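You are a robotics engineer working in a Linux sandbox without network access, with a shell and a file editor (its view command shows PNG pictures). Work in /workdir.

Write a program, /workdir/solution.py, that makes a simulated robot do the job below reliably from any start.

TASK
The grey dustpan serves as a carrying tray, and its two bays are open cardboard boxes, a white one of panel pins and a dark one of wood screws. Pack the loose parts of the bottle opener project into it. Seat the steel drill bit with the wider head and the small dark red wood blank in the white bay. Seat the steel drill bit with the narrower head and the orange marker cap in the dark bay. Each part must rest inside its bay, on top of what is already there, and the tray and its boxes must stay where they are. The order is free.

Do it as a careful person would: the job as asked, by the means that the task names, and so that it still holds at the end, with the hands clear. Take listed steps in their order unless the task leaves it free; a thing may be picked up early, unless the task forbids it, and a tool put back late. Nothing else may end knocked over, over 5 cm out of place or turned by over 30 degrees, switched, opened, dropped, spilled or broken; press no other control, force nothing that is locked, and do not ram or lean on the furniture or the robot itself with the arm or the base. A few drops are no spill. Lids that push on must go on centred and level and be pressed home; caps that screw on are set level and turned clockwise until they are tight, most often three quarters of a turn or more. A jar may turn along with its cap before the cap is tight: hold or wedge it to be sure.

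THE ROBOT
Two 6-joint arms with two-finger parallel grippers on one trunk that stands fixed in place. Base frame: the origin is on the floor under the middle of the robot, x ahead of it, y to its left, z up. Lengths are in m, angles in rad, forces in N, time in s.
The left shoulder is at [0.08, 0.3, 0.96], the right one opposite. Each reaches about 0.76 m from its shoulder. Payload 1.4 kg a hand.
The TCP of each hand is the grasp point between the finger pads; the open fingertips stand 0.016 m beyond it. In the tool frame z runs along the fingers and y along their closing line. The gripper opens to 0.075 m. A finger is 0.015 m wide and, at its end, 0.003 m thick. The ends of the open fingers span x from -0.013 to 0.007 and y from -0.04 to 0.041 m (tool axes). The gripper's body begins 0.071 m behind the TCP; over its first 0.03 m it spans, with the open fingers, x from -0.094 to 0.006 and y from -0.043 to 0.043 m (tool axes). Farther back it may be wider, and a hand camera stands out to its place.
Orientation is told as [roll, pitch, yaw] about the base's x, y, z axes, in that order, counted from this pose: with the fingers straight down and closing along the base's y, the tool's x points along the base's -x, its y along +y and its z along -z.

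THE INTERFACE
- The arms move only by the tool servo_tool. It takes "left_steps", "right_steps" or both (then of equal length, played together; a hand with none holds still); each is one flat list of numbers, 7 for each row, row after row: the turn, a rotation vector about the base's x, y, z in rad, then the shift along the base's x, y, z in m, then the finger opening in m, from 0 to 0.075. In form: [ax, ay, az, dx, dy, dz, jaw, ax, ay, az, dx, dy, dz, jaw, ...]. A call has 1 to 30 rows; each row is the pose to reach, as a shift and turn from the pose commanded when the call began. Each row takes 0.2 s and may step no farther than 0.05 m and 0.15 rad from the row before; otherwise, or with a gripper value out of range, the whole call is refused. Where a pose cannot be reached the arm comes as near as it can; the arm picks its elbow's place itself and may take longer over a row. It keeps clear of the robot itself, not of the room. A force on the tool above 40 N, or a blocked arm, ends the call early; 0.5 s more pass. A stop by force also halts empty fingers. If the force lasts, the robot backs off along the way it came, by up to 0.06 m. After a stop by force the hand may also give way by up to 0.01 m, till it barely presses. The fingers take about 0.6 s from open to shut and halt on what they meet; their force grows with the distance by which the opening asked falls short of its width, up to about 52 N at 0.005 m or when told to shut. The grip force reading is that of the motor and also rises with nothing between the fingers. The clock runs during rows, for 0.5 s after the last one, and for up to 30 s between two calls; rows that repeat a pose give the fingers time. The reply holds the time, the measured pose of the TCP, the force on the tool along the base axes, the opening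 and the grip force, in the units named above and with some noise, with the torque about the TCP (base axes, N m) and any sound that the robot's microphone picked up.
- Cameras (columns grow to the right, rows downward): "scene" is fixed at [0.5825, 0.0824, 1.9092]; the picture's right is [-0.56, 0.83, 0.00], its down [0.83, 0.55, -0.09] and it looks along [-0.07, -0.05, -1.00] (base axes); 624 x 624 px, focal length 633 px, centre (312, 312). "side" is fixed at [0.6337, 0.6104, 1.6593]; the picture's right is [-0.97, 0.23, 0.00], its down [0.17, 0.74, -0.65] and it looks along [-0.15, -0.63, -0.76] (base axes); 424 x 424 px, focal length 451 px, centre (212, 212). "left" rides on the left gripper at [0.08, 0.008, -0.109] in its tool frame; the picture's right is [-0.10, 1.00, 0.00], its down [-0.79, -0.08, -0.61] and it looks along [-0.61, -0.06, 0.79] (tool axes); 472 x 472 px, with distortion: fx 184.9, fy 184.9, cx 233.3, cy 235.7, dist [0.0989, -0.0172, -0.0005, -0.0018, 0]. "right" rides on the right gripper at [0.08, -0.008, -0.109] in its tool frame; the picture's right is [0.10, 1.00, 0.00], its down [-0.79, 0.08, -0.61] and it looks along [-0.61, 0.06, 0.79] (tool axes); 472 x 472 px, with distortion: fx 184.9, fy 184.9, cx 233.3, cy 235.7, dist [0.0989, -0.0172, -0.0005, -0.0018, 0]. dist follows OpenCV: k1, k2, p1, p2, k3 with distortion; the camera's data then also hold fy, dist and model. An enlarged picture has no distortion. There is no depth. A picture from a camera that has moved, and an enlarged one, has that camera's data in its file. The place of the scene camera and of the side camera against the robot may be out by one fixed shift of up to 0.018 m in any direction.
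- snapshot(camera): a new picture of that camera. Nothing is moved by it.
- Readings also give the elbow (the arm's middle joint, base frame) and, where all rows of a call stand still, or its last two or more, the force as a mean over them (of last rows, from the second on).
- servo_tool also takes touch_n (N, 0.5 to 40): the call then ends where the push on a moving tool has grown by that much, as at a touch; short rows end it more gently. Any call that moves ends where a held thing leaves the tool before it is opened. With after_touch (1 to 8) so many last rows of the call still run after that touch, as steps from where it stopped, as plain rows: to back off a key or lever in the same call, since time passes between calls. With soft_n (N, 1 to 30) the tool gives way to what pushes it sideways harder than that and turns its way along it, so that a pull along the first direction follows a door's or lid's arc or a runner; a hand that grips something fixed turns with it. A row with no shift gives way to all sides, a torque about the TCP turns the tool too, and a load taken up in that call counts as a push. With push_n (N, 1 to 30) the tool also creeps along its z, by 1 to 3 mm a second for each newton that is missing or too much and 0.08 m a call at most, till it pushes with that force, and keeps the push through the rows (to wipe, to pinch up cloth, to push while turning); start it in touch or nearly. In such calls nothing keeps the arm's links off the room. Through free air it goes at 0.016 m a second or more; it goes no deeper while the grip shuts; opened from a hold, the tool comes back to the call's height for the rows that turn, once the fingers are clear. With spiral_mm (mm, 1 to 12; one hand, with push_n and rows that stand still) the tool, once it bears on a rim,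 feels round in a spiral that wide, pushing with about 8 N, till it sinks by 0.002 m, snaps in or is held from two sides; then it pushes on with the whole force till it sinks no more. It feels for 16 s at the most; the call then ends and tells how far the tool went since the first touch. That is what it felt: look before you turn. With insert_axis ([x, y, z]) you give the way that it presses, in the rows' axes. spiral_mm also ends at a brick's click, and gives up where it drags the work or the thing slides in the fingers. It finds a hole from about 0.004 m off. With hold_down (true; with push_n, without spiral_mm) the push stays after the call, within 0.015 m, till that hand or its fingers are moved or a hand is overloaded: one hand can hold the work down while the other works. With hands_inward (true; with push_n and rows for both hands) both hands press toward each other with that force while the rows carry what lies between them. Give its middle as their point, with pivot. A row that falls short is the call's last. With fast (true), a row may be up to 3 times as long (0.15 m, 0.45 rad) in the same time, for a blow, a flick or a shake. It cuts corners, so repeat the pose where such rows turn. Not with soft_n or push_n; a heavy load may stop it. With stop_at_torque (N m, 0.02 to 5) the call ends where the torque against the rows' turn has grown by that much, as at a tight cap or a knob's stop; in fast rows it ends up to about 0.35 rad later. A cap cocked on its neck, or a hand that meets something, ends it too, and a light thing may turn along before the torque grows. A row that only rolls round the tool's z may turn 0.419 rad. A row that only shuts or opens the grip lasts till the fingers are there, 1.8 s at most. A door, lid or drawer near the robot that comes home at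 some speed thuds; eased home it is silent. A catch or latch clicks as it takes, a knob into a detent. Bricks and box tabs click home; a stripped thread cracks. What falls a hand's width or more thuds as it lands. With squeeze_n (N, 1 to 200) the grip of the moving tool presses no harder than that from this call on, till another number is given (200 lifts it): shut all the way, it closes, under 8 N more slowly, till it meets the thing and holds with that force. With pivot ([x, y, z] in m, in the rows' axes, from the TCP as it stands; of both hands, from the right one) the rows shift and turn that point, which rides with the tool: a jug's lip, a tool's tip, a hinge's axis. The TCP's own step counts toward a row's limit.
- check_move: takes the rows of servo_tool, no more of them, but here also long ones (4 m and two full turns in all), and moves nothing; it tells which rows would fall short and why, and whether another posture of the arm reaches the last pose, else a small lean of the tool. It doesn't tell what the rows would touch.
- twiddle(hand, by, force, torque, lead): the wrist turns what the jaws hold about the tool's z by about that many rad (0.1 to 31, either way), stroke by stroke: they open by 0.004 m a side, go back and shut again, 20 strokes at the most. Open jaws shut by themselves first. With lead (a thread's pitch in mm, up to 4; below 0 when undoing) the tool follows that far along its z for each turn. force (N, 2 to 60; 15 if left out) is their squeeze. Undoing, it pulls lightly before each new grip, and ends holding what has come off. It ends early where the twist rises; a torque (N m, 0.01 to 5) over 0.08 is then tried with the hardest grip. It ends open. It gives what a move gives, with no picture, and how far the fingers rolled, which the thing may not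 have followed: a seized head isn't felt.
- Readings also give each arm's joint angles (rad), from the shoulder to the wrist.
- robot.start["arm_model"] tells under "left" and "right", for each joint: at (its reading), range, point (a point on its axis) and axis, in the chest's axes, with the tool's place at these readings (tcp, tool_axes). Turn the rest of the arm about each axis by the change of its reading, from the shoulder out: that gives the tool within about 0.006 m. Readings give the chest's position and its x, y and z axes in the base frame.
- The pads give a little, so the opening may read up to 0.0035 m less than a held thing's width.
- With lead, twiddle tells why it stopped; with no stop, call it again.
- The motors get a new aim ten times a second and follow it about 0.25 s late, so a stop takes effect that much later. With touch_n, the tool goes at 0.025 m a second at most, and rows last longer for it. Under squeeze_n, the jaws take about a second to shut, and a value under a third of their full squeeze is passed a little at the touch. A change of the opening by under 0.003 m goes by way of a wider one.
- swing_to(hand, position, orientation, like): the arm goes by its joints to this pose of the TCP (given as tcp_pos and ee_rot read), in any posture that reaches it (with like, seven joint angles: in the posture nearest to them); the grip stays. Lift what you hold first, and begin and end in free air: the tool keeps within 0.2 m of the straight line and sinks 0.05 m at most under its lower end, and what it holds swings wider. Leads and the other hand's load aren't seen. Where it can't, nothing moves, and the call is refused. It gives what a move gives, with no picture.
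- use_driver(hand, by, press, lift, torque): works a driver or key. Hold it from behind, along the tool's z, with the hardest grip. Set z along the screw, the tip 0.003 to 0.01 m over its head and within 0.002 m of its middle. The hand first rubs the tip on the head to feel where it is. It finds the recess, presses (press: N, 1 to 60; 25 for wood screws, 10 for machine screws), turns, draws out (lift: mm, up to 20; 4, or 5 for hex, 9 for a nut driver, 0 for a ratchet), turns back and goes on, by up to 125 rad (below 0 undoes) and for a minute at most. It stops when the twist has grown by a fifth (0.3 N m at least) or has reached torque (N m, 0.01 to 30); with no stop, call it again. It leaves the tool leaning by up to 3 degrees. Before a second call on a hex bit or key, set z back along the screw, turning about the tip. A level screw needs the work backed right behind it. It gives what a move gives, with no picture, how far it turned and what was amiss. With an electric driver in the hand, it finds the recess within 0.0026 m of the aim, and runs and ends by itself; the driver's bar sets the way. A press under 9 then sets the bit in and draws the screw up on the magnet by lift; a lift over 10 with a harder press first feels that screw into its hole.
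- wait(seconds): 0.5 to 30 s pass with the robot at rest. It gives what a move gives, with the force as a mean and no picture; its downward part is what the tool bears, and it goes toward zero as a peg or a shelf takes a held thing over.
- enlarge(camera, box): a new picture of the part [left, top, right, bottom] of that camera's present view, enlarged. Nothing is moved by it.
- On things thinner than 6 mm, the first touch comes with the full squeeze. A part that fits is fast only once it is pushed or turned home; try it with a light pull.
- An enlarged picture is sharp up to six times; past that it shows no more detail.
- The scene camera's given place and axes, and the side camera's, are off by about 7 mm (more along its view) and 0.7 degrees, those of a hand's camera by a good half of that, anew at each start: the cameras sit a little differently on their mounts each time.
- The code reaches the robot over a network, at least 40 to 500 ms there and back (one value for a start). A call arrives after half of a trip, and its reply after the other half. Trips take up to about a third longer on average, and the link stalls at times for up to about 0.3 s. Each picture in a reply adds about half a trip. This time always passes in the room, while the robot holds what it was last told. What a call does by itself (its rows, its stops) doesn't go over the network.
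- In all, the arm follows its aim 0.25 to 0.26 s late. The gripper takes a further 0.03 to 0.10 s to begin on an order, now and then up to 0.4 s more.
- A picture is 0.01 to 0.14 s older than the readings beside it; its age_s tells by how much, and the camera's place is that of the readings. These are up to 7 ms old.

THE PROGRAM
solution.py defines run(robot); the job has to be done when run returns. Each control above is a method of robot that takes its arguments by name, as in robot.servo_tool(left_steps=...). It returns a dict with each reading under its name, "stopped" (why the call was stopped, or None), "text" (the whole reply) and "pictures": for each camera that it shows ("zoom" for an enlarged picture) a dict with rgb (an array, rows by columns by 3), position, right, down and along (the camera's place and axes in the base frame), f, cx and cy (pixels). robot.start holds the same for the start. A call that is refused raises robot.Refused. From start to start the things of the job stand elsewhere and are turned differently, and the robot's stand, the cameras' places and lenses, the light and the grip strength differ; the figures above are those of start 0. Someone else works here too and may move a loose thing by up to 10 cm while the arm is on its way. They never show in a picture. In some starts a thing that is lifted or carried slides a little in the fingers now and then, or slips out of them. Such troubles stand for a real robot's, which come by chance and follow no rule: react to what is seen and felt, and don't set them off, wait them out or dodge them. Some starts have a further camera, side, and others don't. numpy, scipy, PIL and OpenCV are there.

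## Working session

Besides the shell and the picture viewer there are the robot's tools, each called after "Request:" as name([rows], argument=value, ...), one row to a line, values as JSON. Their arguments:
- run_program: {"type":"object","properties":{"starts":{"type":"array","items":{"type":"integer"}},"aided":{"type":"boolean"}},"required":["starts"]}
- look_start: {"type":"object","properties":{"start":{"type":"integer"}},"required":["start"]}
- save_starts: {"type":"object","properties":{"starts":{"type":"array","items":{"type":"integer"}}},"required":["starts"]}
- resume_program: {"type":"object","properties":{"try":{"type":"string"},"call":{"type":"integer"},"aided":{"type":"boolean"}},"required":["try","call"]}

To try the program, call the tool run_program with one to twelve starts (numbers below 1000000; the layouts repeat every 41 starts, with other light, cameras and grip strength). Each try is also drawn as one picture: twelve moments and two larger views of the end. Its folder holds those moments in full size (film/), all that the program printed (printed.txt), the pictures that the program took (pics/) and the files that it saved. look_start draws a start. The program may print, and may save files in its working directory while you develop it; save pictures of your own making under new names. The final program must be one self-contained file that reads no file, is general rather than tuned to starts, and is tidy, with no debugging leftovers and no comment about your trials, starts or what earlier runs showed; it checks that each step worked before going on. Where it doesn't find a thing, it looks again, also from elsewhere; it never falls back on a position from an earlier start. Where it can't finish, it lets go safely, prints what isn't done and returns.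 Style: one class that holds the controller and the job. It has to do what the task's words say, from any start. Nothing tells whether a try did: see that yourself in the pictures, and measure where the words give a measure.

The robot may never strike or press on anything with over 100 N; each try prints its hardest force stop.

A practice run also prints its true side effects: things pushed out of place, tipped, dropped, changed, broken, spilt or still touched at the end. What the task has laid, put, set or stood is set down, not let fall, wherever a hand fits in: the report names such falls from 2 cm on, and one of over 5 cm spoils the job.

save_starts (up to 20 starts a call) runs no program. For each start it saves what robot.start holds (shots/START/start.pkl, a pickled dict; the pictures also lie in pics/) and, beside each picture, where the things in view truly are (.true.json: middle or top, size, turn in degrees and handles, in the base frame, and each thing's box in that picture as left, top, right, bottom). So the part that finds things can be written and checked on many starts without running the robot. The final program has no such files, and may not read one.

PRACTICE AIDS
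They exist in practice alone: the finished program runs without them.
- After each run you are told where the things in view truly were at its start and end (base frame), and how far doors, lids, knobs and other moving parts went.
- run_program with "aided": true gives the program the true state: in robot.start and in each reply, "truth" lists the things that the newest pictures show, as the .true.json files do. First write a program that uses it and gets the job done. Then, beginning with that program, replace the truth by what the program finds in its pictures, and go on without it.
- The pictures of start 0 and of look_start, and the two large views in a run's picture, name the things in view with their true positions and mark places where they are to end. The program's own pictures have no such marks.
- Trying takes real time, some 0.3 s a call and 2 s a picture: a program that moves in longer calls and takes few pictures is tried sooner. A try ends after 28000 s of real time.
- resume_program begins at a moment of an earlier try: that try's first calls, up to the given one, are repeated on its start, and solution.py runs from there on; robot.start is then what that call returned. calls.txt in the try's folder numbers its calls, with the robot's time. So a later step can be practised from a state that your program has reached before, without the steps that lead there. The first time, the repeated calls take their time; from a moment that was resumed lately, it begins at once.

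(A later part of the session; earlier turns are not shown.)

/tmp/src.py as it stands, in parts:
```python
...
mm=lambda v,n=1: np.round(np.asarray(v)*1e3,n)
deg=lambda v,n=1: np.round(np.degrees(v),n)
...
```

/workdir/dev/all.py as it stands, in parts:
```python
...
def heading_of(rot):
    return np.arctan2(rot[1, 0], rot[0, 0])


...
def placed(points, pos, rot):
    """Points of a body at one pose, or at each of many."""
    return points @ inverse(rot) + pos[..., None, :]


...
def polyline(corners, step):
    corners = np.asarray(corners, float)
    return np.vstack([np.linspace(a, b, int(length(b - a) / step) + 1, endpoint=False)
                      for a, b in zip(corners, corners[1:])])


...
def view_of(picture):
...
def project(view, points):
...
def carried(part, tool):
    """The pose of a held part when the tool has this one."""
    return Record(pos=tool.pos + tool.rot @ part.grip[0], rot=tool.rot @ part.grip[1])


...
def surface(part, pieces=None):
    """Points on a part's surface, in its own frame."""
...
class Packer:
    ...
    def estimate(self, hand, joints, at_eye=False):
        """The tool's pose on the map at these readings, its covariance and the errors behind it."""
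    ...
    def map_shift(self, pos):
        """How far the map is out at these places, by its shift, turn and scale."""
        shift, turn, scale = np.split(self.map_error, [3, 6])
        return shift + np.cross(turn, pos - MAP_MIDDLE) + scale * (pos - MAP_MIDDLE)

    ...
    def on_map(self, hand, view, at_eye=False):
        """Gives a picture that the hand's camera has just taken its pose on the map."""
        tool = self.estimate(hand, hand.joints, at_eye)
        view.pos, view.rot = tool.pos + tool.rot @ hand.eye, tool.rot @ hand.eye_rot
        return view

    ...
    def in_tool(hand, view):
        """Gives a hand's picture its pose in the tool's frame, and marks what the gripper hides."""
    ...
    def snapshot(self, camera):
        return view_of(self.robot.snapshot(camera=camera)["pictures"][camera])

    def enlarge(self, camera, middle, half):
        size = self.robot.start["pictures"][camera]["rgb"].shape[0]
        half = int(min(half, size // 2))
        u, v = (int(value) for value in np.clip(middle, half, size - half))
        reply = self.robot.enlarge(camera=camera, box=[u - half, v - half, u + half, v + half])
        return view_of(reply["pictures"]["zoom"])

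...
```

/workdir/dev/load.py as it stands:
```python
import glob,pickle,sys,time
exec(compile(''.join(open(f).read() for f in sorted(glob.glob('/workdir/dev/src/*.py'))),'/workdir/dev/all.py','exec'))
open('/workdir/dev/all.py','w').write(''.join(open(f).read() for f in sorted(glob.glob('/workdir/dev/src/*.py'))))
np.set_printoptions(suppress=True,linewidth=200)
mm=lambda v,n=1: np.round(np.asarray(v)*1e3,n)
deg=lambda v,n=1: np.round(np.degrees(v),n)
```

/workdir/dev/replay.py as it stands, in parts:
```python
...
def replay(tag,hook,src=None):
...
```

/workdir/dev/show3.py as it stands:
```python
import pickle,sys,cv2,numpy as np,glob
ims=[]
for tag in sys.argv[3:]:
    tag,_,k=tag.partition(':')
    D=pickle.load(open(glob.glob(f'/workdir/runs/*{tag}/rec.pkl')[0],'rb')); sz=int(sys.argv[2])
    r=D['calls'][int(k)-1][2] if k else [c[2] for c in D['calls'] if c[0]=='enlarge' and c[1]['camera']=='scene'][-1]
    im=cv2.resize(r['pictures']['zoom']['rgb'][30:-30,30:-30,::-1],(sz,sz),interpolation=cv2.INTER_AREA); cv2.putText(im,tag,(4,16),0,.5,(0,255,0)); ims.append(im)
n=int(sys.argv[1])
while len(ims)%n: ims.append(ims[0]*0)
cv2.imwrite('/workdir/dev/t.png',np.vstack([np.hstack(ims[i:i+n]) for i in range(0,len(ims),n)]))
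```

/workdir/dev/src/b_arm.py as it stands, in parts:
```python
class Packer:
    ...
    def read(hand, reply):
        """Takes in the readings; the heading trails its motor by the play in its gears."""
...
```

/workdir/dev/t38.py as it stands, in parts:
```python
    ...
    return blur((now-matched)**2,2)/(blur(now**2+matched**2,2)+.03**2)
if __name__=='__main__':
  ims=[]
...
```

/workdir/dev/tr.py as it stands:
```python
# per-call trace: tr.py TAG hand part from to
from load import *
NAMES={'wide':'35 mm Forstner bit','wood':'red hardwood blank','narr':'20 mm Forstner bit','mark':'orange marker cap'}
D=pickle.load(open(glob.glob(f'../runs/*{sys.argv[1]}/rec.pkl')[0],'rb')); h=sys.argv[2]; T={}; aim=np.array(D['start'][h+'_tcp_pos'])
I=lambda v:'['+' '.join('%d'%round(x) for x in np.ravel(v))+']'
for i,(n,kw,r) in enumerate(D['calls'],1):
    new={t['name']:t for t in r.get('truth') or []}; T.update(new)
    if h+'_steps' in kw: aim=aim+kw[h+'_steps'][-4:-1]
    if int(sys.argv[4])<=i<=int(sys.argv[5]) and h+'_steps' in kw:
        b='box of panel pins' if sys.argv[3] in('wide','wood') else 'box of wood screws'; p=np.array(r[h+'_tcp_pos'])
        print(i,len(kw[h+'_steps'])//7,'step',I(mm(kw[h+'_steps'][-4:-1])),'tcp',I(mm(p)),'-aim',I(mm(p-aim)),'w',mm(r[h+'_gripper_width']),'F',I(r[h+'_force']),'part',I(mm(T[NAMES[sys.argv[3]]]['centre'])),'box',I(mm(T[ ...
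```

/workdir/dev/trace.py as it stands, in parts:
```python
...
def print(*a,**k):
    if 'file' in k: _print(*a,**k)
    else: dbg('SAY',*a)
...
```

```bash
cd /workdir/dev && python show3.py 5 380 019_start82 019_start83 019_start84 019_start85 019_start86 019_start87 019_start88 019_start89 019_start90 019_start91; sed -n '/PLAN mark/,$p' ../runs/019_start82/dbg.txt; sed -n '/PLAN wide/,/PLAN wood/p' ../runs/019_start89/dbg.txt;  sed -n '/PLAN mark/,$p' ../runs/019_start89/dbg.txt
```

```text
#177 PLAN mark  r w52 3 5 tilt [20] [2 -11 -12] [3 -1 -36]
#178   jaw 75.0 75.0 moved [-0.8 0.6 0.2]
#180   sight r 0.86 [-0.1 1.4 0.5] [-0.1 -0.2 -0.1]
#180   fit mark 0.88 [-100 -143 907] [-0.4 -0.9 0.0] [-0.2]
#182   steer 1 [1.7] lead [0 1 6] 
#183   sight r 0.85 [0.4 0.1 -0.7] [-0.2 -0.1 -0.1]
#183   fit mark 0.87 [-99 -143 907] [0.2 0.2 0.0] [-0.2]
#184   jaw 68.0 67.9 moved [0.0 0.4 -0.1]
#188   steer 4 [1.1] lead [0 1 7] 
#189   jaw 0.0 51.2 moved [0.5 0.5 -0.1]
#192 SLID 0.72 14.0 [54] 
#192 REPLAN 100 [7 4 -25] [24 4 18]
#194   sight r 0.85 [-1.0 1.0 -0.7] [-0.1 0.4 -0.2]
#195 SLID 0.78 7.6 [-4] 
#195   replan 4 [6 2 -14] [10 -2 15]
#199   steer 3 [3.7] lead [0 -1 9] 
#200 NO SIGHT r
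#201   held 0.82 0.3 [-1] 
#204   steer 3 [1.3] lead [-1 0 7] 
#205   jaw 58.2 58.3 moved [0.2 0.0 1.1]
#206 LETGO  
#210 SEATED mark [-3 5 914] 
SAY The wide drill bit is seated in the white bay.
SAY The wood blank is seated in the white bay.
SAY The narrow drill bit is seated in the dark bay.
SAY The marker cap is seated in the dark bay.
CPU 43
#43 PLAN wide  l w10 2 16 tilt [38] [0 -7 4] [8 -6 -50]
#44   jaw 75.0 74.5 moved [-0.5 -0.1 -0.2]
#46   sight l 0.92 [0.7 0.0 0.6] [0.1 -0.1 0.1]
#46   fit wide 0.69 [-40 161 913] [-1.0 -0.4 0.0] [0.6]
#52   steer 5 [1.1] lead [0 0 6] 
#53   sight l 0.92 [0.1 -0.8 0.4] [0.1 -0.1 0.0]
#53   fit wide 0.64 [-40 162 913] [-0.5 0.9 0.0] [-0.4]
#54   jaw 26.0 26.5 moved [-0.2 0.1 -0.9]
#62   steer 8 [0.6] lead [8 -3 11] 
#63   jaw 0.0 9.0 moved [0.5 0.1 0.3]
#66   held 0.80 0.0 [0] 
#66   replan 16 [0 -7 4] [7 -7 -50]
#68   sight l 0.94 [-1.4 1.9 -2.2] [0.1 0.2 0.2]
#69   held 0.68 0.0 [0] 
#73   steer 3 [0.7] lead [-4 6 -10] 
#74   sight l 0.92 [2.0 2.7 -0.6] [0.2 -0.2 -0.3]
#75   held 0.64 0.0 [0] 
#80 LEAD [5 -1 27]
#81 BLOCKED 6 [12.9] lead [2 0 9] 
#86   steer 3 [0.5] lead [-3 2 -27] 
#87   sight l 0.92 [0.5 1.1 -2.5] [0.3 -0.2 -0.2]
#88   held 0.52 1.5 [2] 
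#93 LEAD [5 0 23]
#94 BLOCKED 6 [13.3] lead [3 0 8] 
#95   jaw 16.0 16.0 moved [-1.3 0.0 -2.3]
#96 LETGO  
#101   fit wide 0.49 [14 -232 913] [2.5 -229.8 -7.0] [64.4]
#102   fit wide 0.32 [-350 -605 913] [-361.6 -602.8 -7.0] [-97.9]
#103   fit wide 0.39 [-189 -634 913] [-200.6 -631.9 -7.0] [60.6]
#104   fit wide 0.41 [-151 -606 913] [-162.8 -603.9 -7.0] [-6.5]
#104 SEATED wide [12 -2 920] 
#105   fit wood 0.71 [-122 154 911] [-0.0 -0.0 0.0] [0.2]
#106   fit narr 0.56 [14 -120 908] [-0.1 -0.0 0.0] [-0.0]
#107   fit mark 0.90 [-101 -147 907] [0.0 -0.0 0.0] [-0.0]
#107 PLAN wood  r w56 4 9 tilt [48] [-11 -4 -1] [170 2 15]
#194 PLAN mark  r w52 3 3 tilt [20] [4 -8 -16] [186 2 29]
#195   jaw 75.0 74.9 moved [-1.2 -0.3 0.6]
#197   sight r 0.85 [-0.2 -0.8 0.9] [-0.1 -0.1 -0.1]
#197   fit mark 0.87 [-100 -148 907] [0.9 -1.0 0.0] [0.4]
#199   steer 1 [0.9] lead [0 -2 5] 
#200   sight r 0.82 [-0.1 -0.3 -0.5] [-0.1 -0.1 0.0]
#200   fit mark 0.87 [-100 -148 907] [-0.2 -0.2 0.0] [-0.4]
#201   jaw 68.0 67.9 moved [-0.2 0.1 -0.4]
#206   steer 5 [1.2] lead [-1 0 10] 
#207   jaw 0.0 51.5 moved [0.8 -1.9 -0.1]
#210 SLID nan 12.6 [-47] 
SAY Setback (marker cap): how it sits in the fingers isn't to be seen
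#220   steer 9 [1.1] lead [0 -1 7] 
#221   jaw 58.5 58.5 moved [0.7 0.4 0.3]
#222 LETGO  
#227   fit mark 0.90 [-102 -146 907] [-1.2 3.0 -7.0] [-179.8]
#227 FOUND mark True [-102 -146 907] t90 
#227 PLAN mark  r w52 3 4 tilt [20] [2 -10 -15] [4 -1 -30]
#228   jaw 75.0 74.9 moved [-0.9 -0.2 0.1]
#230   sight r 0.85 [0.4 0.3 -0.7] [0.1 0.1 0.0]
#230   fit mark 0.87 [-101 -147 907] [1.1 -1.1 0.0] [0.1]
#233   steer 2 [1.6] lead [2 -2 3] 
#234   sight r 0.83 [0.1 -0.2 -0.5] [-0.0 -0.1 -0.1]
#234   fit mark 0.87 [-101 -147 907] [-0.5 -0.1 0.0] [-0.3]
#235   jaw 68.0 67.9 moved [0.1 0.1 -0.1]
#238   steer 3 [1.0] lead [0 -1 5] 
#239   jaw 0.0 51.5 moved [-0.1 -0.3 0.0]
#242   held 0.85 0.0 [0] 
#242   replan 3 [0 -11 -17] [0 0 -30]
#244   sight r 0.83 [-0.9 1.7 -0.2] [0.2 0.4 0.3]
#245 SLID 0.74 21.7 [-14] 
#245   replan 4 [0 4 -14] [4 0 -45]
#254   steer 8 [0.7] lead [0 2 4] 
#255   sight r 0.71 [-2.1 -1.0 1.0] [0.1 -0.1 0.4]
#256   held 0.98 1.4 [-5] 
#261   steer 5 [2.7] lead [0 -2 6] 
#262   jaw 58.5 58.1 moved [0.0 0.9 0.4]
#263 LETGO  
#267 SEATED mark [-4 0 914] 
SAY The wide drill bit is seated in the white bay.
SAY The wood blank is seated in the white bay.
SAY The narrow drill bit is seated in the dark bay.
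SAY The marker cap is seated in the dark bay.
CPU 48
```

View /workdir/dev/t.png

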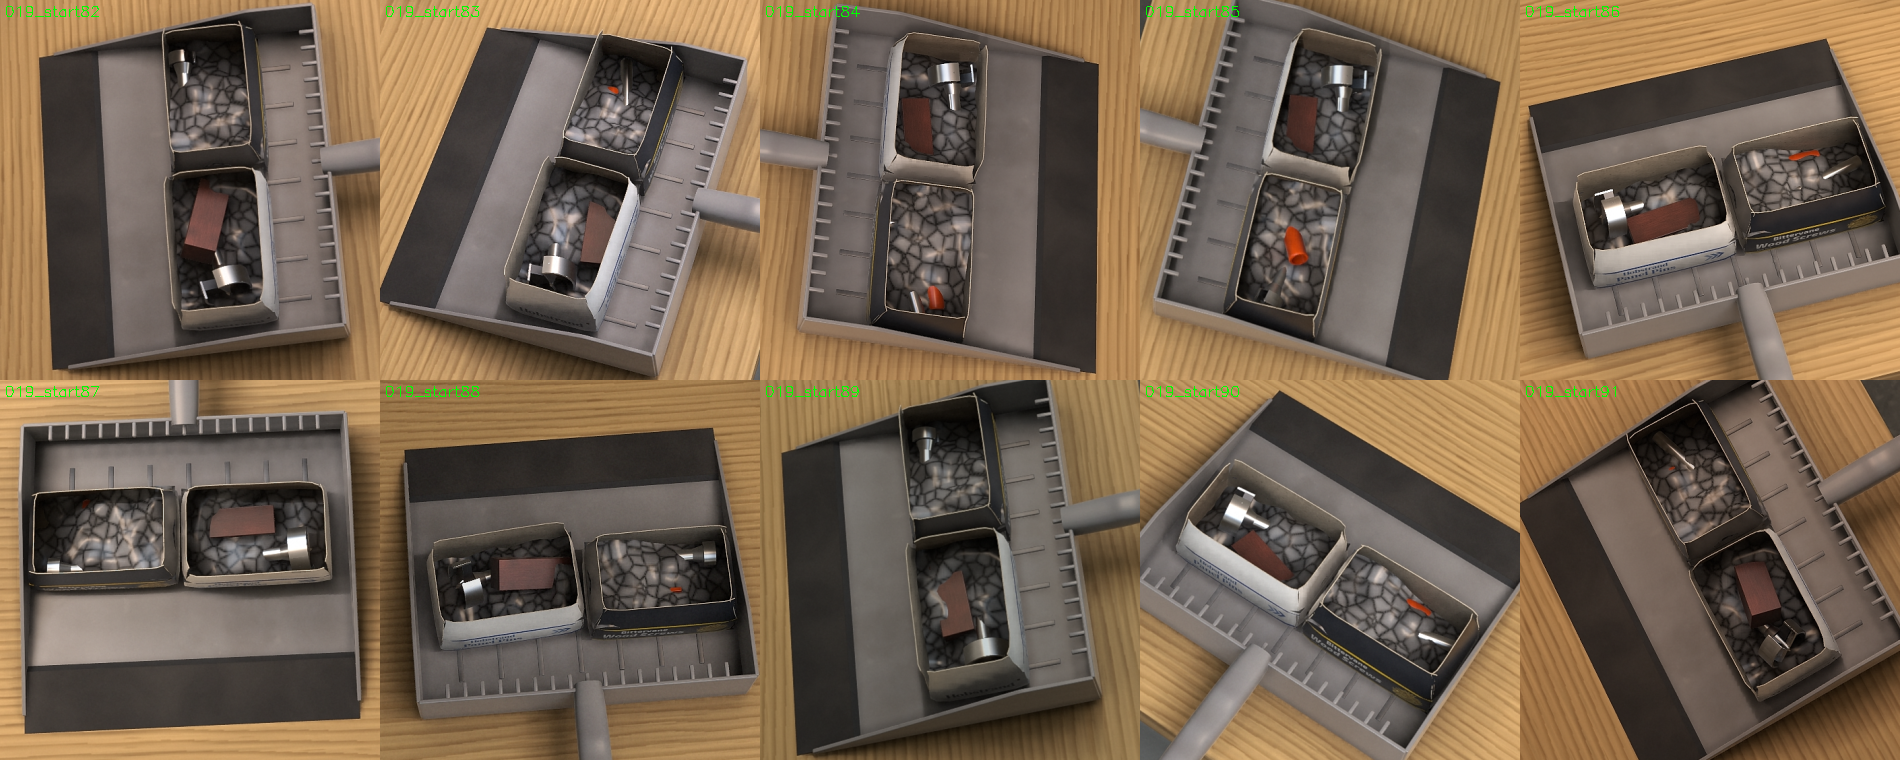

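```bash
cd /workdir/dev && python show3.py 5 380 019_start82:190 019_start82:192 019_start82:195 019_start89:208 019_start89:210 019_start89:240 019_start89:245 019_start89:256 019_start89:75 019_start89:88
```

```text
(no output)
```

View /workdir/dev/t.png

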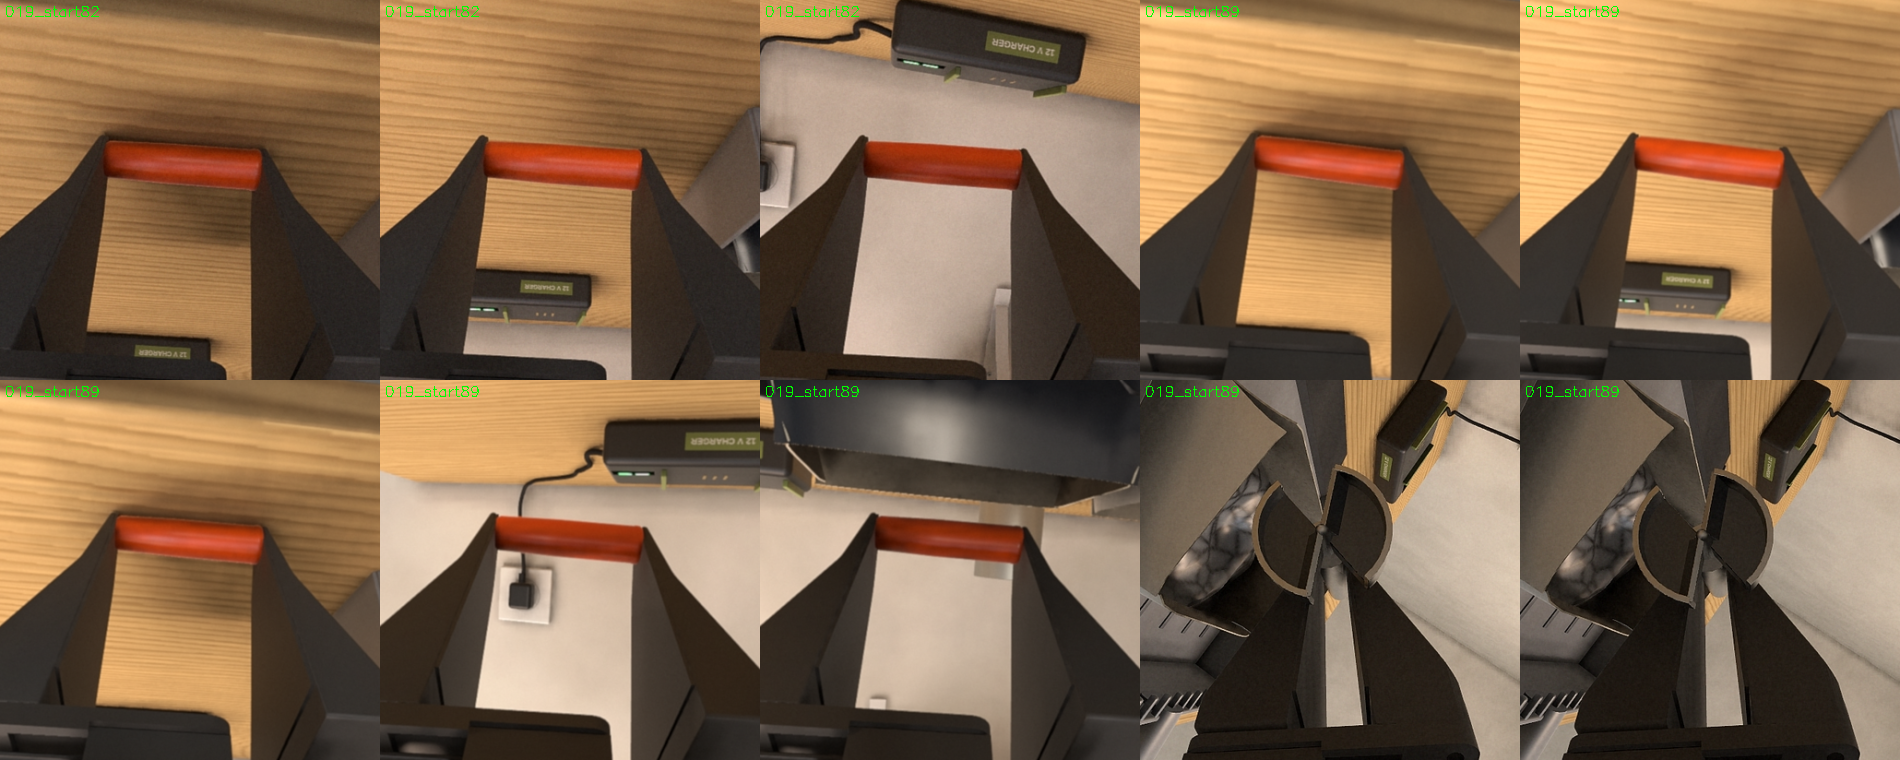

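```bash
cd /workdir/dev && python - <<'E'
s=open('tr.py').read()
s=s.replace("""'part',I(mm(T[NAMES[sys.argv[3]]]['centre'])),'box',I(mm(T[b]['centre'][:2])),'' if b in new else 'old')""","""*(['part',I(mm(T[NAMES[sys.argv[3]]]['centre'])),'box',I(mm(T[b]['centre'][:2])),'' if b in new else 'old'] if T else [I(mm(np.delete(r[h+'_joint angles'],2)))]))""")
open('tr.py','w').write(s)
E
python tr.py 019_start89 left wide 70 97; python tr.py 019_start88 left wide 68 86; sed -n '/PLAN wide/,/PLAN narr/p' ../runs/019_start88/dbg.txt | grep -v 'fit\|sight' | tr '\n' ' '
```

```text
70 10 step [-74 -220 1] tcp [678 -32 987] -aim [-3 3 -10] w 9.0 F [11 -5 2] [487 1056 606 452 1306 -1203]
71 2 step [3 -6 0] tcp [680 -36 987] -aim [-3 6 -11] w 9.0 F [6 -2 0] [490 1056 627 410 1302 -1206]
72 1 step [1 -2 0] tcp [680 -37 988] -aim [-4 6 -10] w 9.0 F [-9 4 -3] [492 1059 618 412 1304 -1206]
73 2 step [1 -1 -6] tcp [681 -38 981] -aim [-4 6 -10] w 9.0 F [-7 3 -1] [492 1075 611 408 1302 -1206]
76 3 step [-1 0 -12] tcp [681 -40 974] -aim [-2 4 -5] w 9.0 F [-15 10 -3] [496 1087 609 405 1304 -1206]
77 3 step [-1 2 -12] tcp [682 -41 973] -aim [1 2 6] w 9.0 F [10 -5 3] [496 1087 621 386 1307 -1210]
78 2 step [-3 2 0] tcp [681 -40 972] -aim [2 0 5] w 9.0 F [-7 4 -1] [496 1089 611 408 1307 -1210]
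79 3 step [-1 2 -12] tcp [680 -38 971] -aim [2 0 16] w 9.0 F [-4 1 1] [496 1087 613 414 1309 -1215]
80 3 step [-1 1 -12] tcp [682 -39 970] -aim [5 -1 27] w 9.0 F [4 -2 3] [494 1096 602 410 1311 -1216]
81 4 step [4 0 19] tcp [683 -38 971] -aim [2 0 9] w 9.0 F [-7 3 -2] [492 1091 620 393 1309 -1222]
82 4 step [0 0 16] tcp [680 -36 971] -aim [0 1 -7] w 9.0 F [0 0 -1] [492 1094 590 438 1309 -1220]
83 2 step [-1 2 19] tcp [678 -34 972] -aim [-1 2 -25] w 9.0 F [2 -1 -2] [490 1073 621 433 1309 -1216]
84 2 step [2 -2 6] tcp [678 -34 974] -aim [-3 3 -29] w 9.0 F [-1 0 -3] [490 1073 616 435 1307 -1210]
85 2 step [2 -1 4] tcp [681 -38 985] -aim [-3 1 -22] w 9.0 F [8 -4 0] [492 1072 606 412 1309 -1206]
86 1 step [-1 0 0] tcp [680 -37 980] -aim [-3 1 -27] w 9.0 F [13 -6 0] [494 1068 627 403 1309 -1206]
89 3 step [0 0 -12] tcp [680 -36 983] -aim [-4 2 -12] w 9.0 F [-1 0 -1] [492 1070 607 426 1309 -1204]
90 3 step [1 -1 -12] tcp [680 -37 981] -aim [-3 2 -2] w 9.0 F [-7 3 -1] [492 1072 613 412 1309 -1204]
91 3 step [0 0 -12] tcp [680 -39 971] -aim [-3 1 1] w 9.0 F [-7 5 -1] [496 1080 628 398 1309 -1206]
92 3 step [-1 0 -12] tcp [682 -39 971] -aim [0 0 12] w 9.0 F [-4 3 1] [494 1089 616 396 1309 -1208]
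93 3 step [-3 1 -11] tcp [684 -39 970] -aim [5 -1 23] w 9.0 F [4 -2 3] [494 1098 609 389 1307 -1215]
94 4 step [3 0 16] tcp [686 -39 971] -aim [3 0 8] w 9.0 F [0 0 0] [492 1094 620 374 1307 -1215]
95 3 step [0 0 0] tcp [684 -39 968] -aim [1 0 5] w 16.0 F [-3 1 0] [492 1096 618 386 1307 -1216]
96 7 step [-16 16 25] tcp [667 -25 979] -aim [0 -2 -10] w 16.0 F [8 -4 1] [482 932 887 279 1293 -1215]
97 2 step [0 0 9] tcp [666 -25 982] -aim [-1 -2 -16] w 16.0 F [8 -4 -1] [483 922 895 274 1295 -1220]
68 2 step [-2 0 -8] tcp [622 49 1021] -aim [-2 2 -5] w 9.0 F [5 -2 2] [525 801 806 733 1719 -1171]
69 1 step [0 2 0] tcp [622 50 1019] -aim [-2 1 -7] w 9.0 F [5 -3 2] [524 801 812 731 1719 -1173]
70 1 step [1 2 0] tcp [622 52 1018] -aim [-3 0 -8] w 9.0 F [2 -2 2] [522 801 813 730 1719 -1173]
71 1 step [1 2 0] tcp [622 52 1020] -aim [-4 0 -6] w 9.0 F [-1 0 -1] [522 799 810 733 1723 -1173]
72 1 step [1 1 0] tcp [623 53 1020] -aim [-4 -1 -6] w 9.0 F [-4 2 -2] [518 801 808 733 1723 -1173]
75 1 step [-3 2 0] tcp [622 54 1014] -aim [-3 -1 -12] w 9.0 F [11 -7 2] [518 803 822 735 1721 -1173]
76 3 step [-1 -4 -12] tcp [620 53 1012] -aim [-4 1 -2] w 9.0 F [0 0 0] [522 805 819 744 1719 -1173]
77 3 step [0 -4 -12] tcp [621 50 1003] -aim [-2 3 1] w 9.0 F [6 -2 2] [525 826 812 744 1719 -1173]
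78 3 step [-2 -5 -12] tcp [618 44 983] -aim [-4 2 -6] w 9.0 F [-8 6 -4] [536 846 834 733 1723 -1173]
79 3 step [2 -5 -12] tcp [619 40 974] -aim [-5 3 -4] w 9.0 F [-8 6 -3] [541 876 812 733 1723 -1173]
80 2 step [0 -2 -6] tcp [621 39 968] -aim [-4 3 -4] w 9.0 F [-8 5 -4] [541 894 803 733 1724 -1171]
81 1 step [-1 0 0] tcp [621 38 968] -aim [-3 3 -4] w 9.0 F [-7 5 -2] [543 895 799 733 1728 -1171]
82 3 step [0 0 0] tcp [621 38 968] -aim [-3 3 -4] w 16.0 F [-2 2 0] [543 894 799 733 1721 -1173]
83 7 step [-17 6 26] tcp [608 41 989] -aim [1 1 -9] w 16.0 F [8 -5 2] [550 763 977 637 1728 -1173]
84 3 step [-2 1 21] tcp [607 42 1010] -aim [2 0 -10] w 16.0 F [2 0 -2] [550 728 976 639 1730 -1173]
85 24 step [-325 339 -10] tcp [282 382 1010] -aim [2 1 0] w 16.0 F [4 2 3] [-349 -197 1871 1210 1574 -9]
#43 PLAN wide  l w10 1 7 tilt [30] [-6 -6 -9] [16 -26 -42] #44   jaw 75.0 74.8 moved [-0.7 0.0 -0.4] #52   steer 5 [1.8] lead [-2 3 3]  #54   jaw 26.0 25.9 moved [1.0 -1.7 0.7] #57   steer 3 [1.2] lead [0 0 5]  #58   jaw 0.0 9.0 moved [1.4 -0.1 0.2] #61   held 0.88 0.0 [0]  #61   replan 6 [-6 -6 -11] [17 -26 -40] #64   held 0.80 0.0 [0]  #72   steer 7 [1.0] lead [-4 0 -6]  #74   held 0.74 0.0 [0]  #81   steer 7 [0.8] lead [-3 4 -4]  #82   jaw 16.0 16.0 moved [-0.1 -0.7 -0.1] #83 LETGO   #91 SEATED wide [6 -6 920]  #94 PLAN wood  l w21 1 9 tilt [40] [-13 -8 -6] [0 5 -22] #95   jaw 75.0 74.9 moved [-2.0 -0.9 -0.3] #100   steer 2 [3.3] lead [-1 5 0]  #102   jaw 37.6 37.9 moved [0.2 -0.1 0.1] #109   steer 7 [1.1] lead [1 0 5]  #110   jaw 0.0 21.6 moved [1.2 0.4 -0.3] #113   held 0.88 0.0 [0]  #113   replan 8 [-13 -8 -7] [0 1 -24] #116   held 0.78 0.0 [0]  #125   steer 8 [1.1] lead [-1 0 -5]  #127   held 0.70 0.0 [0]  #133   steer 6 [4.0] lead [-2 0 4]  #134   jaw 28.6 28.6 moved [-0.8 -0.1 2.0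] #135 LETGO   #139 SEATED wood [9 -20 918]  #141 PLAN narr  r w10 2 8 tilt [32] [5 -9 -14] [180 -30 39] 
```

```bash
cd /workdir && cat > solution.py <<'E'
import numpy as np, cv2
def run(robot):
    ims=[]
    for cam in ('scene','side'):
        if cam not in robot.start['pictures'] and cam=='side':
            try: robot.snapshot(camera=cam)
            except Exception: continue
        p=robot.snapshot(camera=cam)['pictures'][cam]
        d=np.array(robot.start['left_tcp_pos'])-[.03,-.02,0]-p['position']; z=d@p['along']; u=p['cx']+p['f']*(d@p['right'])/z; v=p['cy']+p['f']*(d@p['down'])/z; h=.13*p['f']/z
        r=robot.enlarge(camera=cam,box=[int(u-h),int(v-h),int(u+h),int(v+h)]); ims.append(cv2.resize(r['pictures']['zoom']['rgb'][...,::-1],(640,640)))
        print([(t['name'],t['centre'],t.get('tilt')) for t in r['truth'] if '35' in t['name'] or 'pins' in t['name']],robot.start['left_tcp_pos'])
    r=robot.enlarge(camera='left',box=[110,110,360,360]); ims.append(cv2.resize(r['pictures']['zoom']['rgb'][...,::-1],(640,640)))
    cv2.imwrite('look.png',np.hstack(ims))
E
cp solution.py dev/peek.py
```

```text
(no output)
```

Request:
resume_program(try="019_start89", call=80, aided=true)

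```text
start 89: the program ran to its end; ended at 101 s after 6 calls; force stops 0; side effects: bit is still touched; picture: runs/020_start89/film.png
truly, at the start (base frame, m): 35 mm Forstner bit middle [0.638, 0.108, 0.912], turned -90.0 degrees; box of panel pins middle [0.67, -0.05, 0.93], turned -90.0 degrees; red hardwood blank middle [0.555, 0.103, 0.91], turned -64.0 degrees; 20 mm Forstner bit middle [0.683, -0.281, 0.908], turned -90.0 degrees; box of wood screws middle [0.67, -0.163, 0.93], turned -90.0 degrees; orange marker cap middle [0.571, -0.306, 0.906], turned 0.0 degrees; wax tin middle [0.682, 0.35, 0.916], turned -90.0 degrees; black marker cap middle [0.632, -0.474, 0.907], turned -167.0 degrees; wax tin lid middle [0.682, 0.35, 0.931], turned -90.0 degrees; dustpan middle [0.632, -0.101, 0.932], turned 0.0 degrees; black marker middle [0.646, -0.532, 0.906], turned -167.0 degrees; cotton rag middle [0.695, 0.558, 0.901], its own corners [[0.582, 0.647, 0.901], [0.604, 0.451, 0.901], [0.801, 0.472, 0.901], [0.779, 0.668, 0.901]], 100% lying open; top tool unit drawer middle [0.759, -0.41, 0.779], slid to 0.0 (shut 0.0, open 0.475); left finish cupboard door middle [0.561, 0.409, 0.511], turned to 0.0 degrees (shut 0.0, open 108.0)
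truly, at the end (base frame, m): 35 mm Forstner bit middle [0.682, -0.044, 0.974], turned -176.0 degrees; box of panel pins middle [0.67, -0.05, 0.93], turned -90.0 degrees; red hardwood blank middle [0.555, 0.103, 0.91], turned -64.0 degrees; 20 mm Forstner bit middle [0.683, -0.281, 0.908], turned -90.0 degrees; box of wood screws middle [0.67, -0.163, 0.93], turned -90.0 degrees; orange marker cap middle [0.571, -0.306, 0.906], turned 0.0 degrees; dustpan middle [0.632, -0.101, 0.932], turned 0.0 degrees; tin pot middle [0.982, -0.05, 0.95], turned -90.0 degrees; battery charger middle [0.892, -0.32, 0.92], turned -90.0 degrees; black marker cap middle [0.632, -0.474, 0.907], turned -167.0 degrees; wax tin lid middle [0.682, 0.35, 0.931], turned -90.0 degrees; steel parts dish middle [0.952, 0.24, 0.921], turned -90.0 degrees; wax tin middle [0.682, 0.35, 0.916], turned -90.0 degrees; black marker middle [0.646, -0.532, 0.906], turned -167.0 degrees; top tool unit drawer middle [0.759, -0.41, 0.779], slid to 0.0 (shut 0.0, open 0.475)
truly, parts that move: top tool unit drawer slides from 0 (shut) to 475 (open) mm: 0 at the start, 0 to 0 on the way, 0 at the end; left finish cupboard door turns from 0 (shut) to 108 (open) degrees: 0 at the start, 0 to 0 on the way, 0 at the end; second tool unit drawer slides from 0 (shut) to 475 (open) mm: 0 at the start, 0 to 0 on the way, 0 at the end; right finish cupboard door turns from 0 (shut) to 108 (open) degrees: 0 at the start, 0 to 0 on the way, 0 at the end
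[('35 mm Forstner bit', [0.682, -0.044, 0.974], 93), ('box of panel pins', [0.67, -0.05, 0.93], 0)] [0.6818, -0.0388, 0.9701]
[('35 mm Forstner bit', [0.682, -0.044, 0.974], 93), ('box of panel pins', [0.67, -0.05, 0.93], 0)] [0.6818, -0.0388, 0.9701]
```

View /workdir/runs/020_start89/look.png

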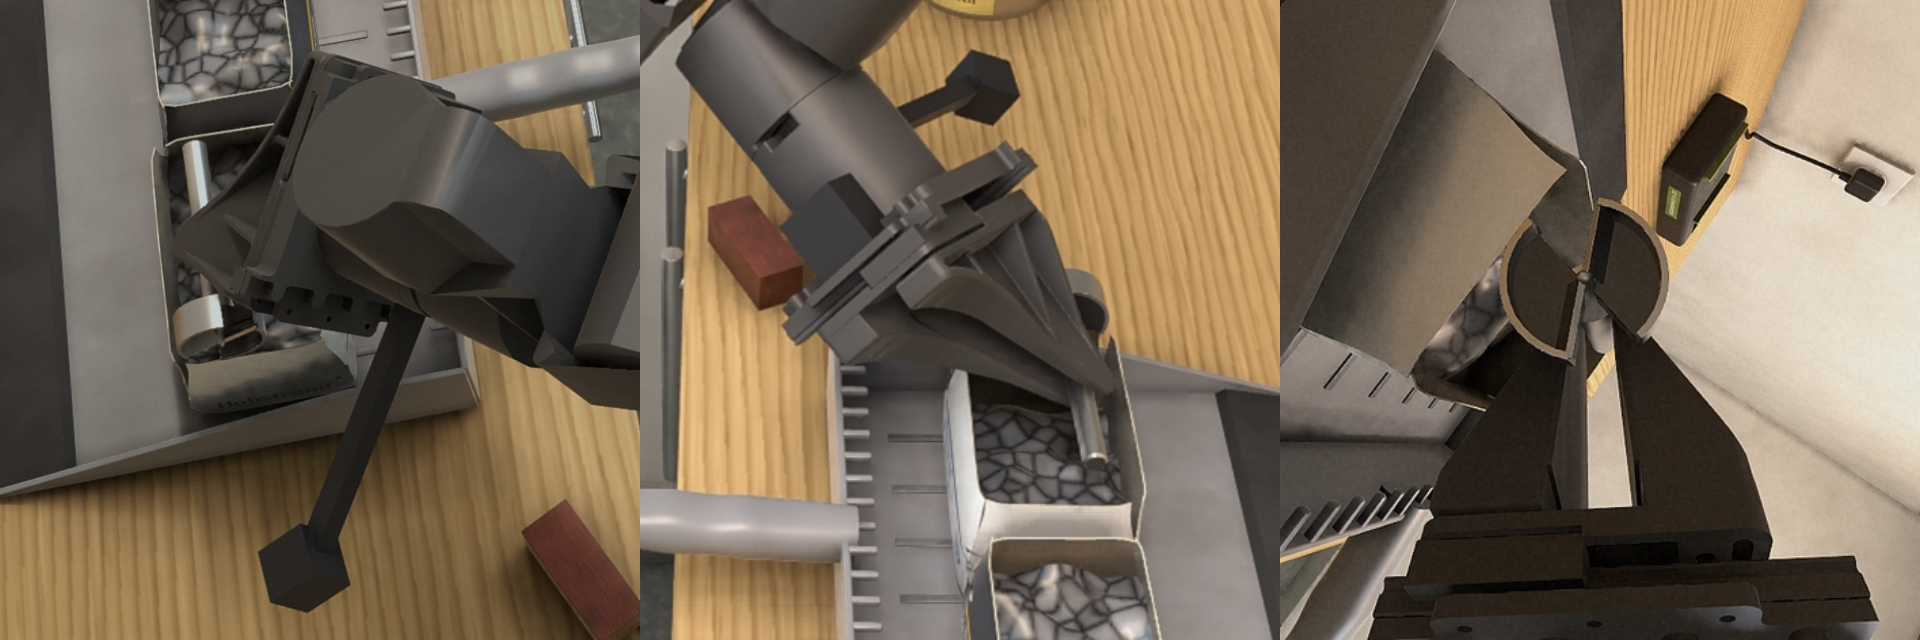

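```bash
cd /workdir && cat dev/collect5.py; cat dev/replay.py; python - <<'E'
import json
for t in json.load(open('/workdir/shots/7/pics/000_scene.true.json')):
    if 'box' in t['name'] or 'Forst' in t['name']: print(t)
E
```

```text
# the program's state at each plan, and every has_size call
import sys,pickle,copy; sys.path.insert(0,'/workdir/dev')
from replay import *
from types import SimpleNamespace as N
for tag in sys.argv[1:]:
    out=[]; sizes=[]; st={}
    def hook(G,p,k,n,kw,r):
        if not st:
            st['on']=1; old=p.plan; hs=p.has_size
            def pl(part):
                d={k:v for k,v in p.__dict__.items() if k in('hands','parts','tray','bays','clutter','sightings','map_error')}
                d['parts']=[N(**{k:v for k,v in q.__dict__.items() if k not in('tray_before','marks','grasp')}) for q in d['parts']]
                out.append((p.parts.index(part),copy.deepcopy(d))); return old(part)
            def sz(part,view,pose):
                v=copy.copy(view); v.rgb=v.rgb.astype('u1'); T=p.robot.truth; t=T[G['NAMES'][part.name[:4]]]; b=T[G['BOX'][part.bay]]
                sizes.append(N(name=part.name,view=v,pose=pose,real=np.linalg.norm((np.array(t['centre'])-b['centre']-pose.pos+p.bays[part.bay].pos)[:2])<.02)); return hs(part,view,pose)
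            p.plan=pl; p.has_size=sz
    replay(tag,hook); pickle.dump(out,open(f'/workdir/dev/plans_{tag}.pkl','wb')); pickle.dump(sizes,open(f'/workdir/dev/sizes_{tag}.pkl','wb')); print(tag,len(out),len(sizes))
# replays a recorded try through that try's own program; hook(p, k, name, kw, reply) is called before each reply is returned
import pickle,sys,os,glob,numpy as np
def replay(tag,hook,src=None):
    d=glob.glob(f'/workdir/runs/*{tag}')[0]; D=pickle.load(open(d+'/rec.pkl','rb')); os.makedirs('/tmp/fake',exist_ok=True); os.chdir('/tmp/fake')
    G={}; exec(compile(open(src or d+'/solution.py').read(),src or d+'/solution.py','exec'),G)
    class End(BaseException): pass
    class R:
        start=D['start']; k=0
        class Refused(Exception): pass
        def __getattr__(s,n):
            def f(**kw):
                if s.k>=len(D['calls']): raise End
                c=D['calls'][s.k]; s.k+=1
                if c[0]!=n: print('diverged at',s.k); raise End
                if hook(G,P,s.k,*c): raise End
                return c[2]
            return f
    P=G['Traced'](G['Rec'](R()))
    try: P.run()
    except End: pass
    os.chdir('/workdir'); return G,P,DTraceback (most recent call last):
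  File "<stdin>", line 3, in <module>
TypeError: string indices must be integers, not 'str'
```

```bash
cd /workdir && python - <<'E'
import json
d=json.load(open('/workdir/shots/7/pics/000_scene.true.json'))
for t in d['things'] if 'things' in d else list(d.values())[0]:
    if 'box' in t['name'] or 'Forst' in t['name']: print(t)
E
cat > dev/t43.py <<'E'
import sys; sys.path.insert(0,'/workdir/dev')
from replay import *
tag,K,hn=sys.argv[1],int(sys.argv[2]),int(sys.argv[3])
G,P,D=replay(tag,lambda G,p,k,*a:k>K)
globals().update({k:v for k,v in G.items() if k not in('print','__name__')})
h=P.hands[hn]; part=h.load; t=P.estimate(h,h.joints); q=carried(part,t)
for n,b in P.bays.items(): print(n,mm(b.pos),mm(b.half),deg(heading_of(b.rot)))
print('tray',mm(P.tray.pos),'part',mm(q.pos),q.rot[:,0],'grip',mm(part.grip[0]),'tool',mm(t.pos),'read',mm(h.pos),'map',mm(P.map_shift(t.pos)),'doubt',mm(np.sqrt(np.diag(t.doubt))))
for p in P.parts: print(p.name,mm(p.pos))
print(D['start']['pictures']['scene']['position'])
E
python dev/t43.py 019_start89 80 0; for d in runs/019_* runs/017_*; do echo $d $(grep -m2 -h 'fit wide' $d/dbg.txt | tail -1| cut -c1-50) $(grep -A4 -h 'PLAN wide' $d/dbg.txt | grep fit| cut -c1-40) $(grep -m1 -h 'fit narr' $d/dbg.txt| cut -c1-50) $(python -c "
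import json;print(json.load(open('$d/pics/000_scene.json'))['position'])" 2>/dev/null); done
```

```text
{'name': '35 mm Forstner bit', 'centre': [0.638, 0.108, 0.912], 'size': [0.035, 0.035, 0.091], 'yaw': -90.0, 'tilt': 99, 'foot_top_z': [0.884, 0.94], 'box': [459, 353, 501, 426]}
{'name': 'box of panel pins', 'centre': [0.67, -0.05, 0.93], 'size': [0.112, 0.072, 0.052], 'yaw': -90.0, 'tilt': 0, 'foot_top_z': [0.903, 0.956], 'box': [309, 404, 405, 476]}
{'name': '20 mm Forstner bit', 'centre': [0.683, -0.281, 0.908], 'size': [0.02, 0.02, 0.091], 'yaw': -90.0, 'tilt': 94, 'foot_top_z': [0.893, 0.923], 'box': [168, 445, 185, 521]}
{'name': 'box of wood screws', 'centre': [0.67, -0.163, 0.93], 'size': [0.112, 0.072, 0.052], 'yaw': -90.0, 'tilt': 0, 'foot_top_z': [0.903, 0.956], 'box': [218, 420, 314, 492]}
dark [ 684.9 -182.   955. ] [47.6 29.6] 91.9
white [684.5 -66.5 955. ] [51.1 32.6] 91.1
tray [ 706.9 -116.7  900. ] part [693.6 -67.1 972.2] [-0.14598124  0.98360115  0.1059163 ] grip [-7.6 -0.  12.2] tool [689.5 -53.6 975.2] read [681.8 -38.9 969.8] map [  1.3 -22.2   2.4] doubt [0.9 1.6 0.8 3.7 2.9 3.2]
wide drill bit [644.5  95.  912.8]
wood blank [562.8  87.2 910.8]
narrow drill bit [ 698.4 -301.6  907.9]
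marker cap [ 583.9 -329.2  906.8]
[0.5437 0.307  1.8377]
runs/019_start82 #45 fit wide 0.61 [-38 160 913] [-2.3 1.1 0.0] [ #45 fit wide 0.61 [-38 160 913] [-2.3 #8 fit narr 0.63 [13 -118 908] [0.5404, 0.2691, 1.8749]
runs/019_start83 #7 fit wide 0.64 [-36 158 913] #46 fit wide 0.63 [-38 158 913] [-1.7 #9 fit narr 0.65 [11 -116 908] [0.414, 0.2966, 1.8354]
runs/019_start84 #46 fit wide 0.62 [-35 157 913] [-0.5 1.2 0.0] [ #46 fit wide 0.62 [-35 157 913] [-0.5 #8 fit narr 0.62 [-30 274 908] [0.431, -0.3093, 1.8372]
runs/019_start85 #45 fit wide 0.62 [-36 160 913] [-1.0 1.3 0.0] [ #45 fit wide 0.62 [-36 160 913] [-1.0 #8 fit narr 0.63 [10 -118 908] [0.4988, -0.2674, 1.8697]
runs/019_start86 #7 fit wide 0.59 [-37 157 913] #46 fit wide 0.61 [-38 158 913] [-1.4 #9 fit narr 0.65 [11 -117 908] [0.1916, 0.0656, 1.826]
runs/019_start87 #45 fit wide 0.64 [-35 159 913] [-0.7 0.6 0.0] [ #45 fit wide 0.64 [-35 159 913] [-0.7 #8 fit narr 0.65 [12 -118 908] [0.7894, 0.0234, 1.8305]
runs/019_start88 #7 fit wide 0.60 [-37 158 913] #46 fit wide 0.62 [-38 159 913] [-1.4 #9 fit narr 0.65 [11 -116 908] [0.292, 0.0727, 1.8944]
runs/019_start89 #7 fit wide 0.64 [-38 161 913] #46 fit wide 0.69 [-40 161 913] [-1.0 #9 fit narr 0.56 [14 -120 908] [0.5437, 0.307, 1.8377]
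runs/019_start90 #45 fit wide 0.63 [-37 160 913] [-0.8 1.8 0.0] [ #45 fit wide 0.63 [-37 160 913] [-0.8 #8 fit narr 0.63 [9 -118 908] [0.1315, -0.1083, 1.8292]
runs/019_start91 #45 fit wide 0.62 [-37 158 913] [-1.0 0.7 0.0] [ #45 fit wide 0.62 [-37 158 913] [-1.0 #8 fit narr 0.63 [11 -116 908] [0.5179, 0.21, 1.8661]
runs/017_start49 #45 fit wide 0.64 [-39 156 913] [-0.5 0.8 0.0] [ #45 fit wide 0.64 [-39 156 913] [-0.5 #8 fit narr 0.57 [14 -116 908] [0.587, -0.2362, 1.841]
runs/017_start53 #45 fit wide 0.63 [-35 160 913] [-0.3 -0.6 0.0] #45 fit wide 0.63 [-35 160 913] [-0.3 #8 fit narr 0.67 [10 -117 908] [0.7497, 0.1946, 1.8367]
runs/017_start59 #45 fit wide 0.63 [-37 156 913] [-2.1 -0.1 0.0] #45 fit wide 0.63 [-37 156 913] [-2.1 #8 fit narr 0.66 [13 -115 908] [0.7281, 0.1668, 1.8481]
```

```bash
cd /workdir && cat > dev/t44.py <<'E'
# overlay believed part and mouths on finger views: TAG hand calls...
import sys,cv2; sys.path.insert(0,'/workdir/dev')
from replay import *
tag,hn,Ks=sys.argv[1],int(sys.argv[2]),[int(k) for k in sys.argv[3:]]; ims=[]
def hook(G,P,k,n,kw,r):
    if k in Ks:
        globals().update({k:v for k,v in G.items() if k not in('print','__name__')})
        h=P.hands[hn]; v=P.in_tool(h,view_of(r['pictures']['zoom'])); im=np.ascontiguousarray((v.rgb[...,::-1]/255)**.7*255,'u1'); part=h.load
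        def dots(p,c):
            for u in project(v,p): cv2.circle(im,tuple(int(x*8) for x in np.clip(u,-99,2000)),10,c,-1,cv2.LINE_AA,3)
        dots(placed(surface(part),*part.grip),(0,255,0)); P.on_map(h,v)
        for bay in P.bays.values():
            a,b=bay.half; dots(placed(polyline([[a,b,0],[-a,b,0],[-a,-b,0],[a,-b,0],[a,b,0]],.004),bay.pos,bay.rot),(0,0,255))
        t=P.estimate(h,h.joints); print(k,mm(t.pos),mm(carried(part,t).pos),mm(h.pos),deg(h.joints)); ims.append(cv2.resize(im,(640,640)))
    return k>=max(Ks)
replay(tag,hook); cv2.imwrite('dev/t.png',np.hstack(ims))
E
python dev/t44.py 019_start89 0 64 75 88
```

```text
64 [633.3 102.6 917.7] [645.   95.8 912.8] [625.9 116.5 914.3] [-16.   55.   30.2  44.6  -9.7  -9.3]
75 [688.9 -52.3 986.1] [693.1 -65.9 983.3] [680.9 -38.2 980.6] [-28.1  61.6  21.3  23.3 -15.2 -69. ]
88 [687.9 -52.3 985.2] [692.1 -65.8 982.3] [680.5 -37.1 980.3] [-28.3  61.4  21.6  23.4 -15.  -69. ]
```

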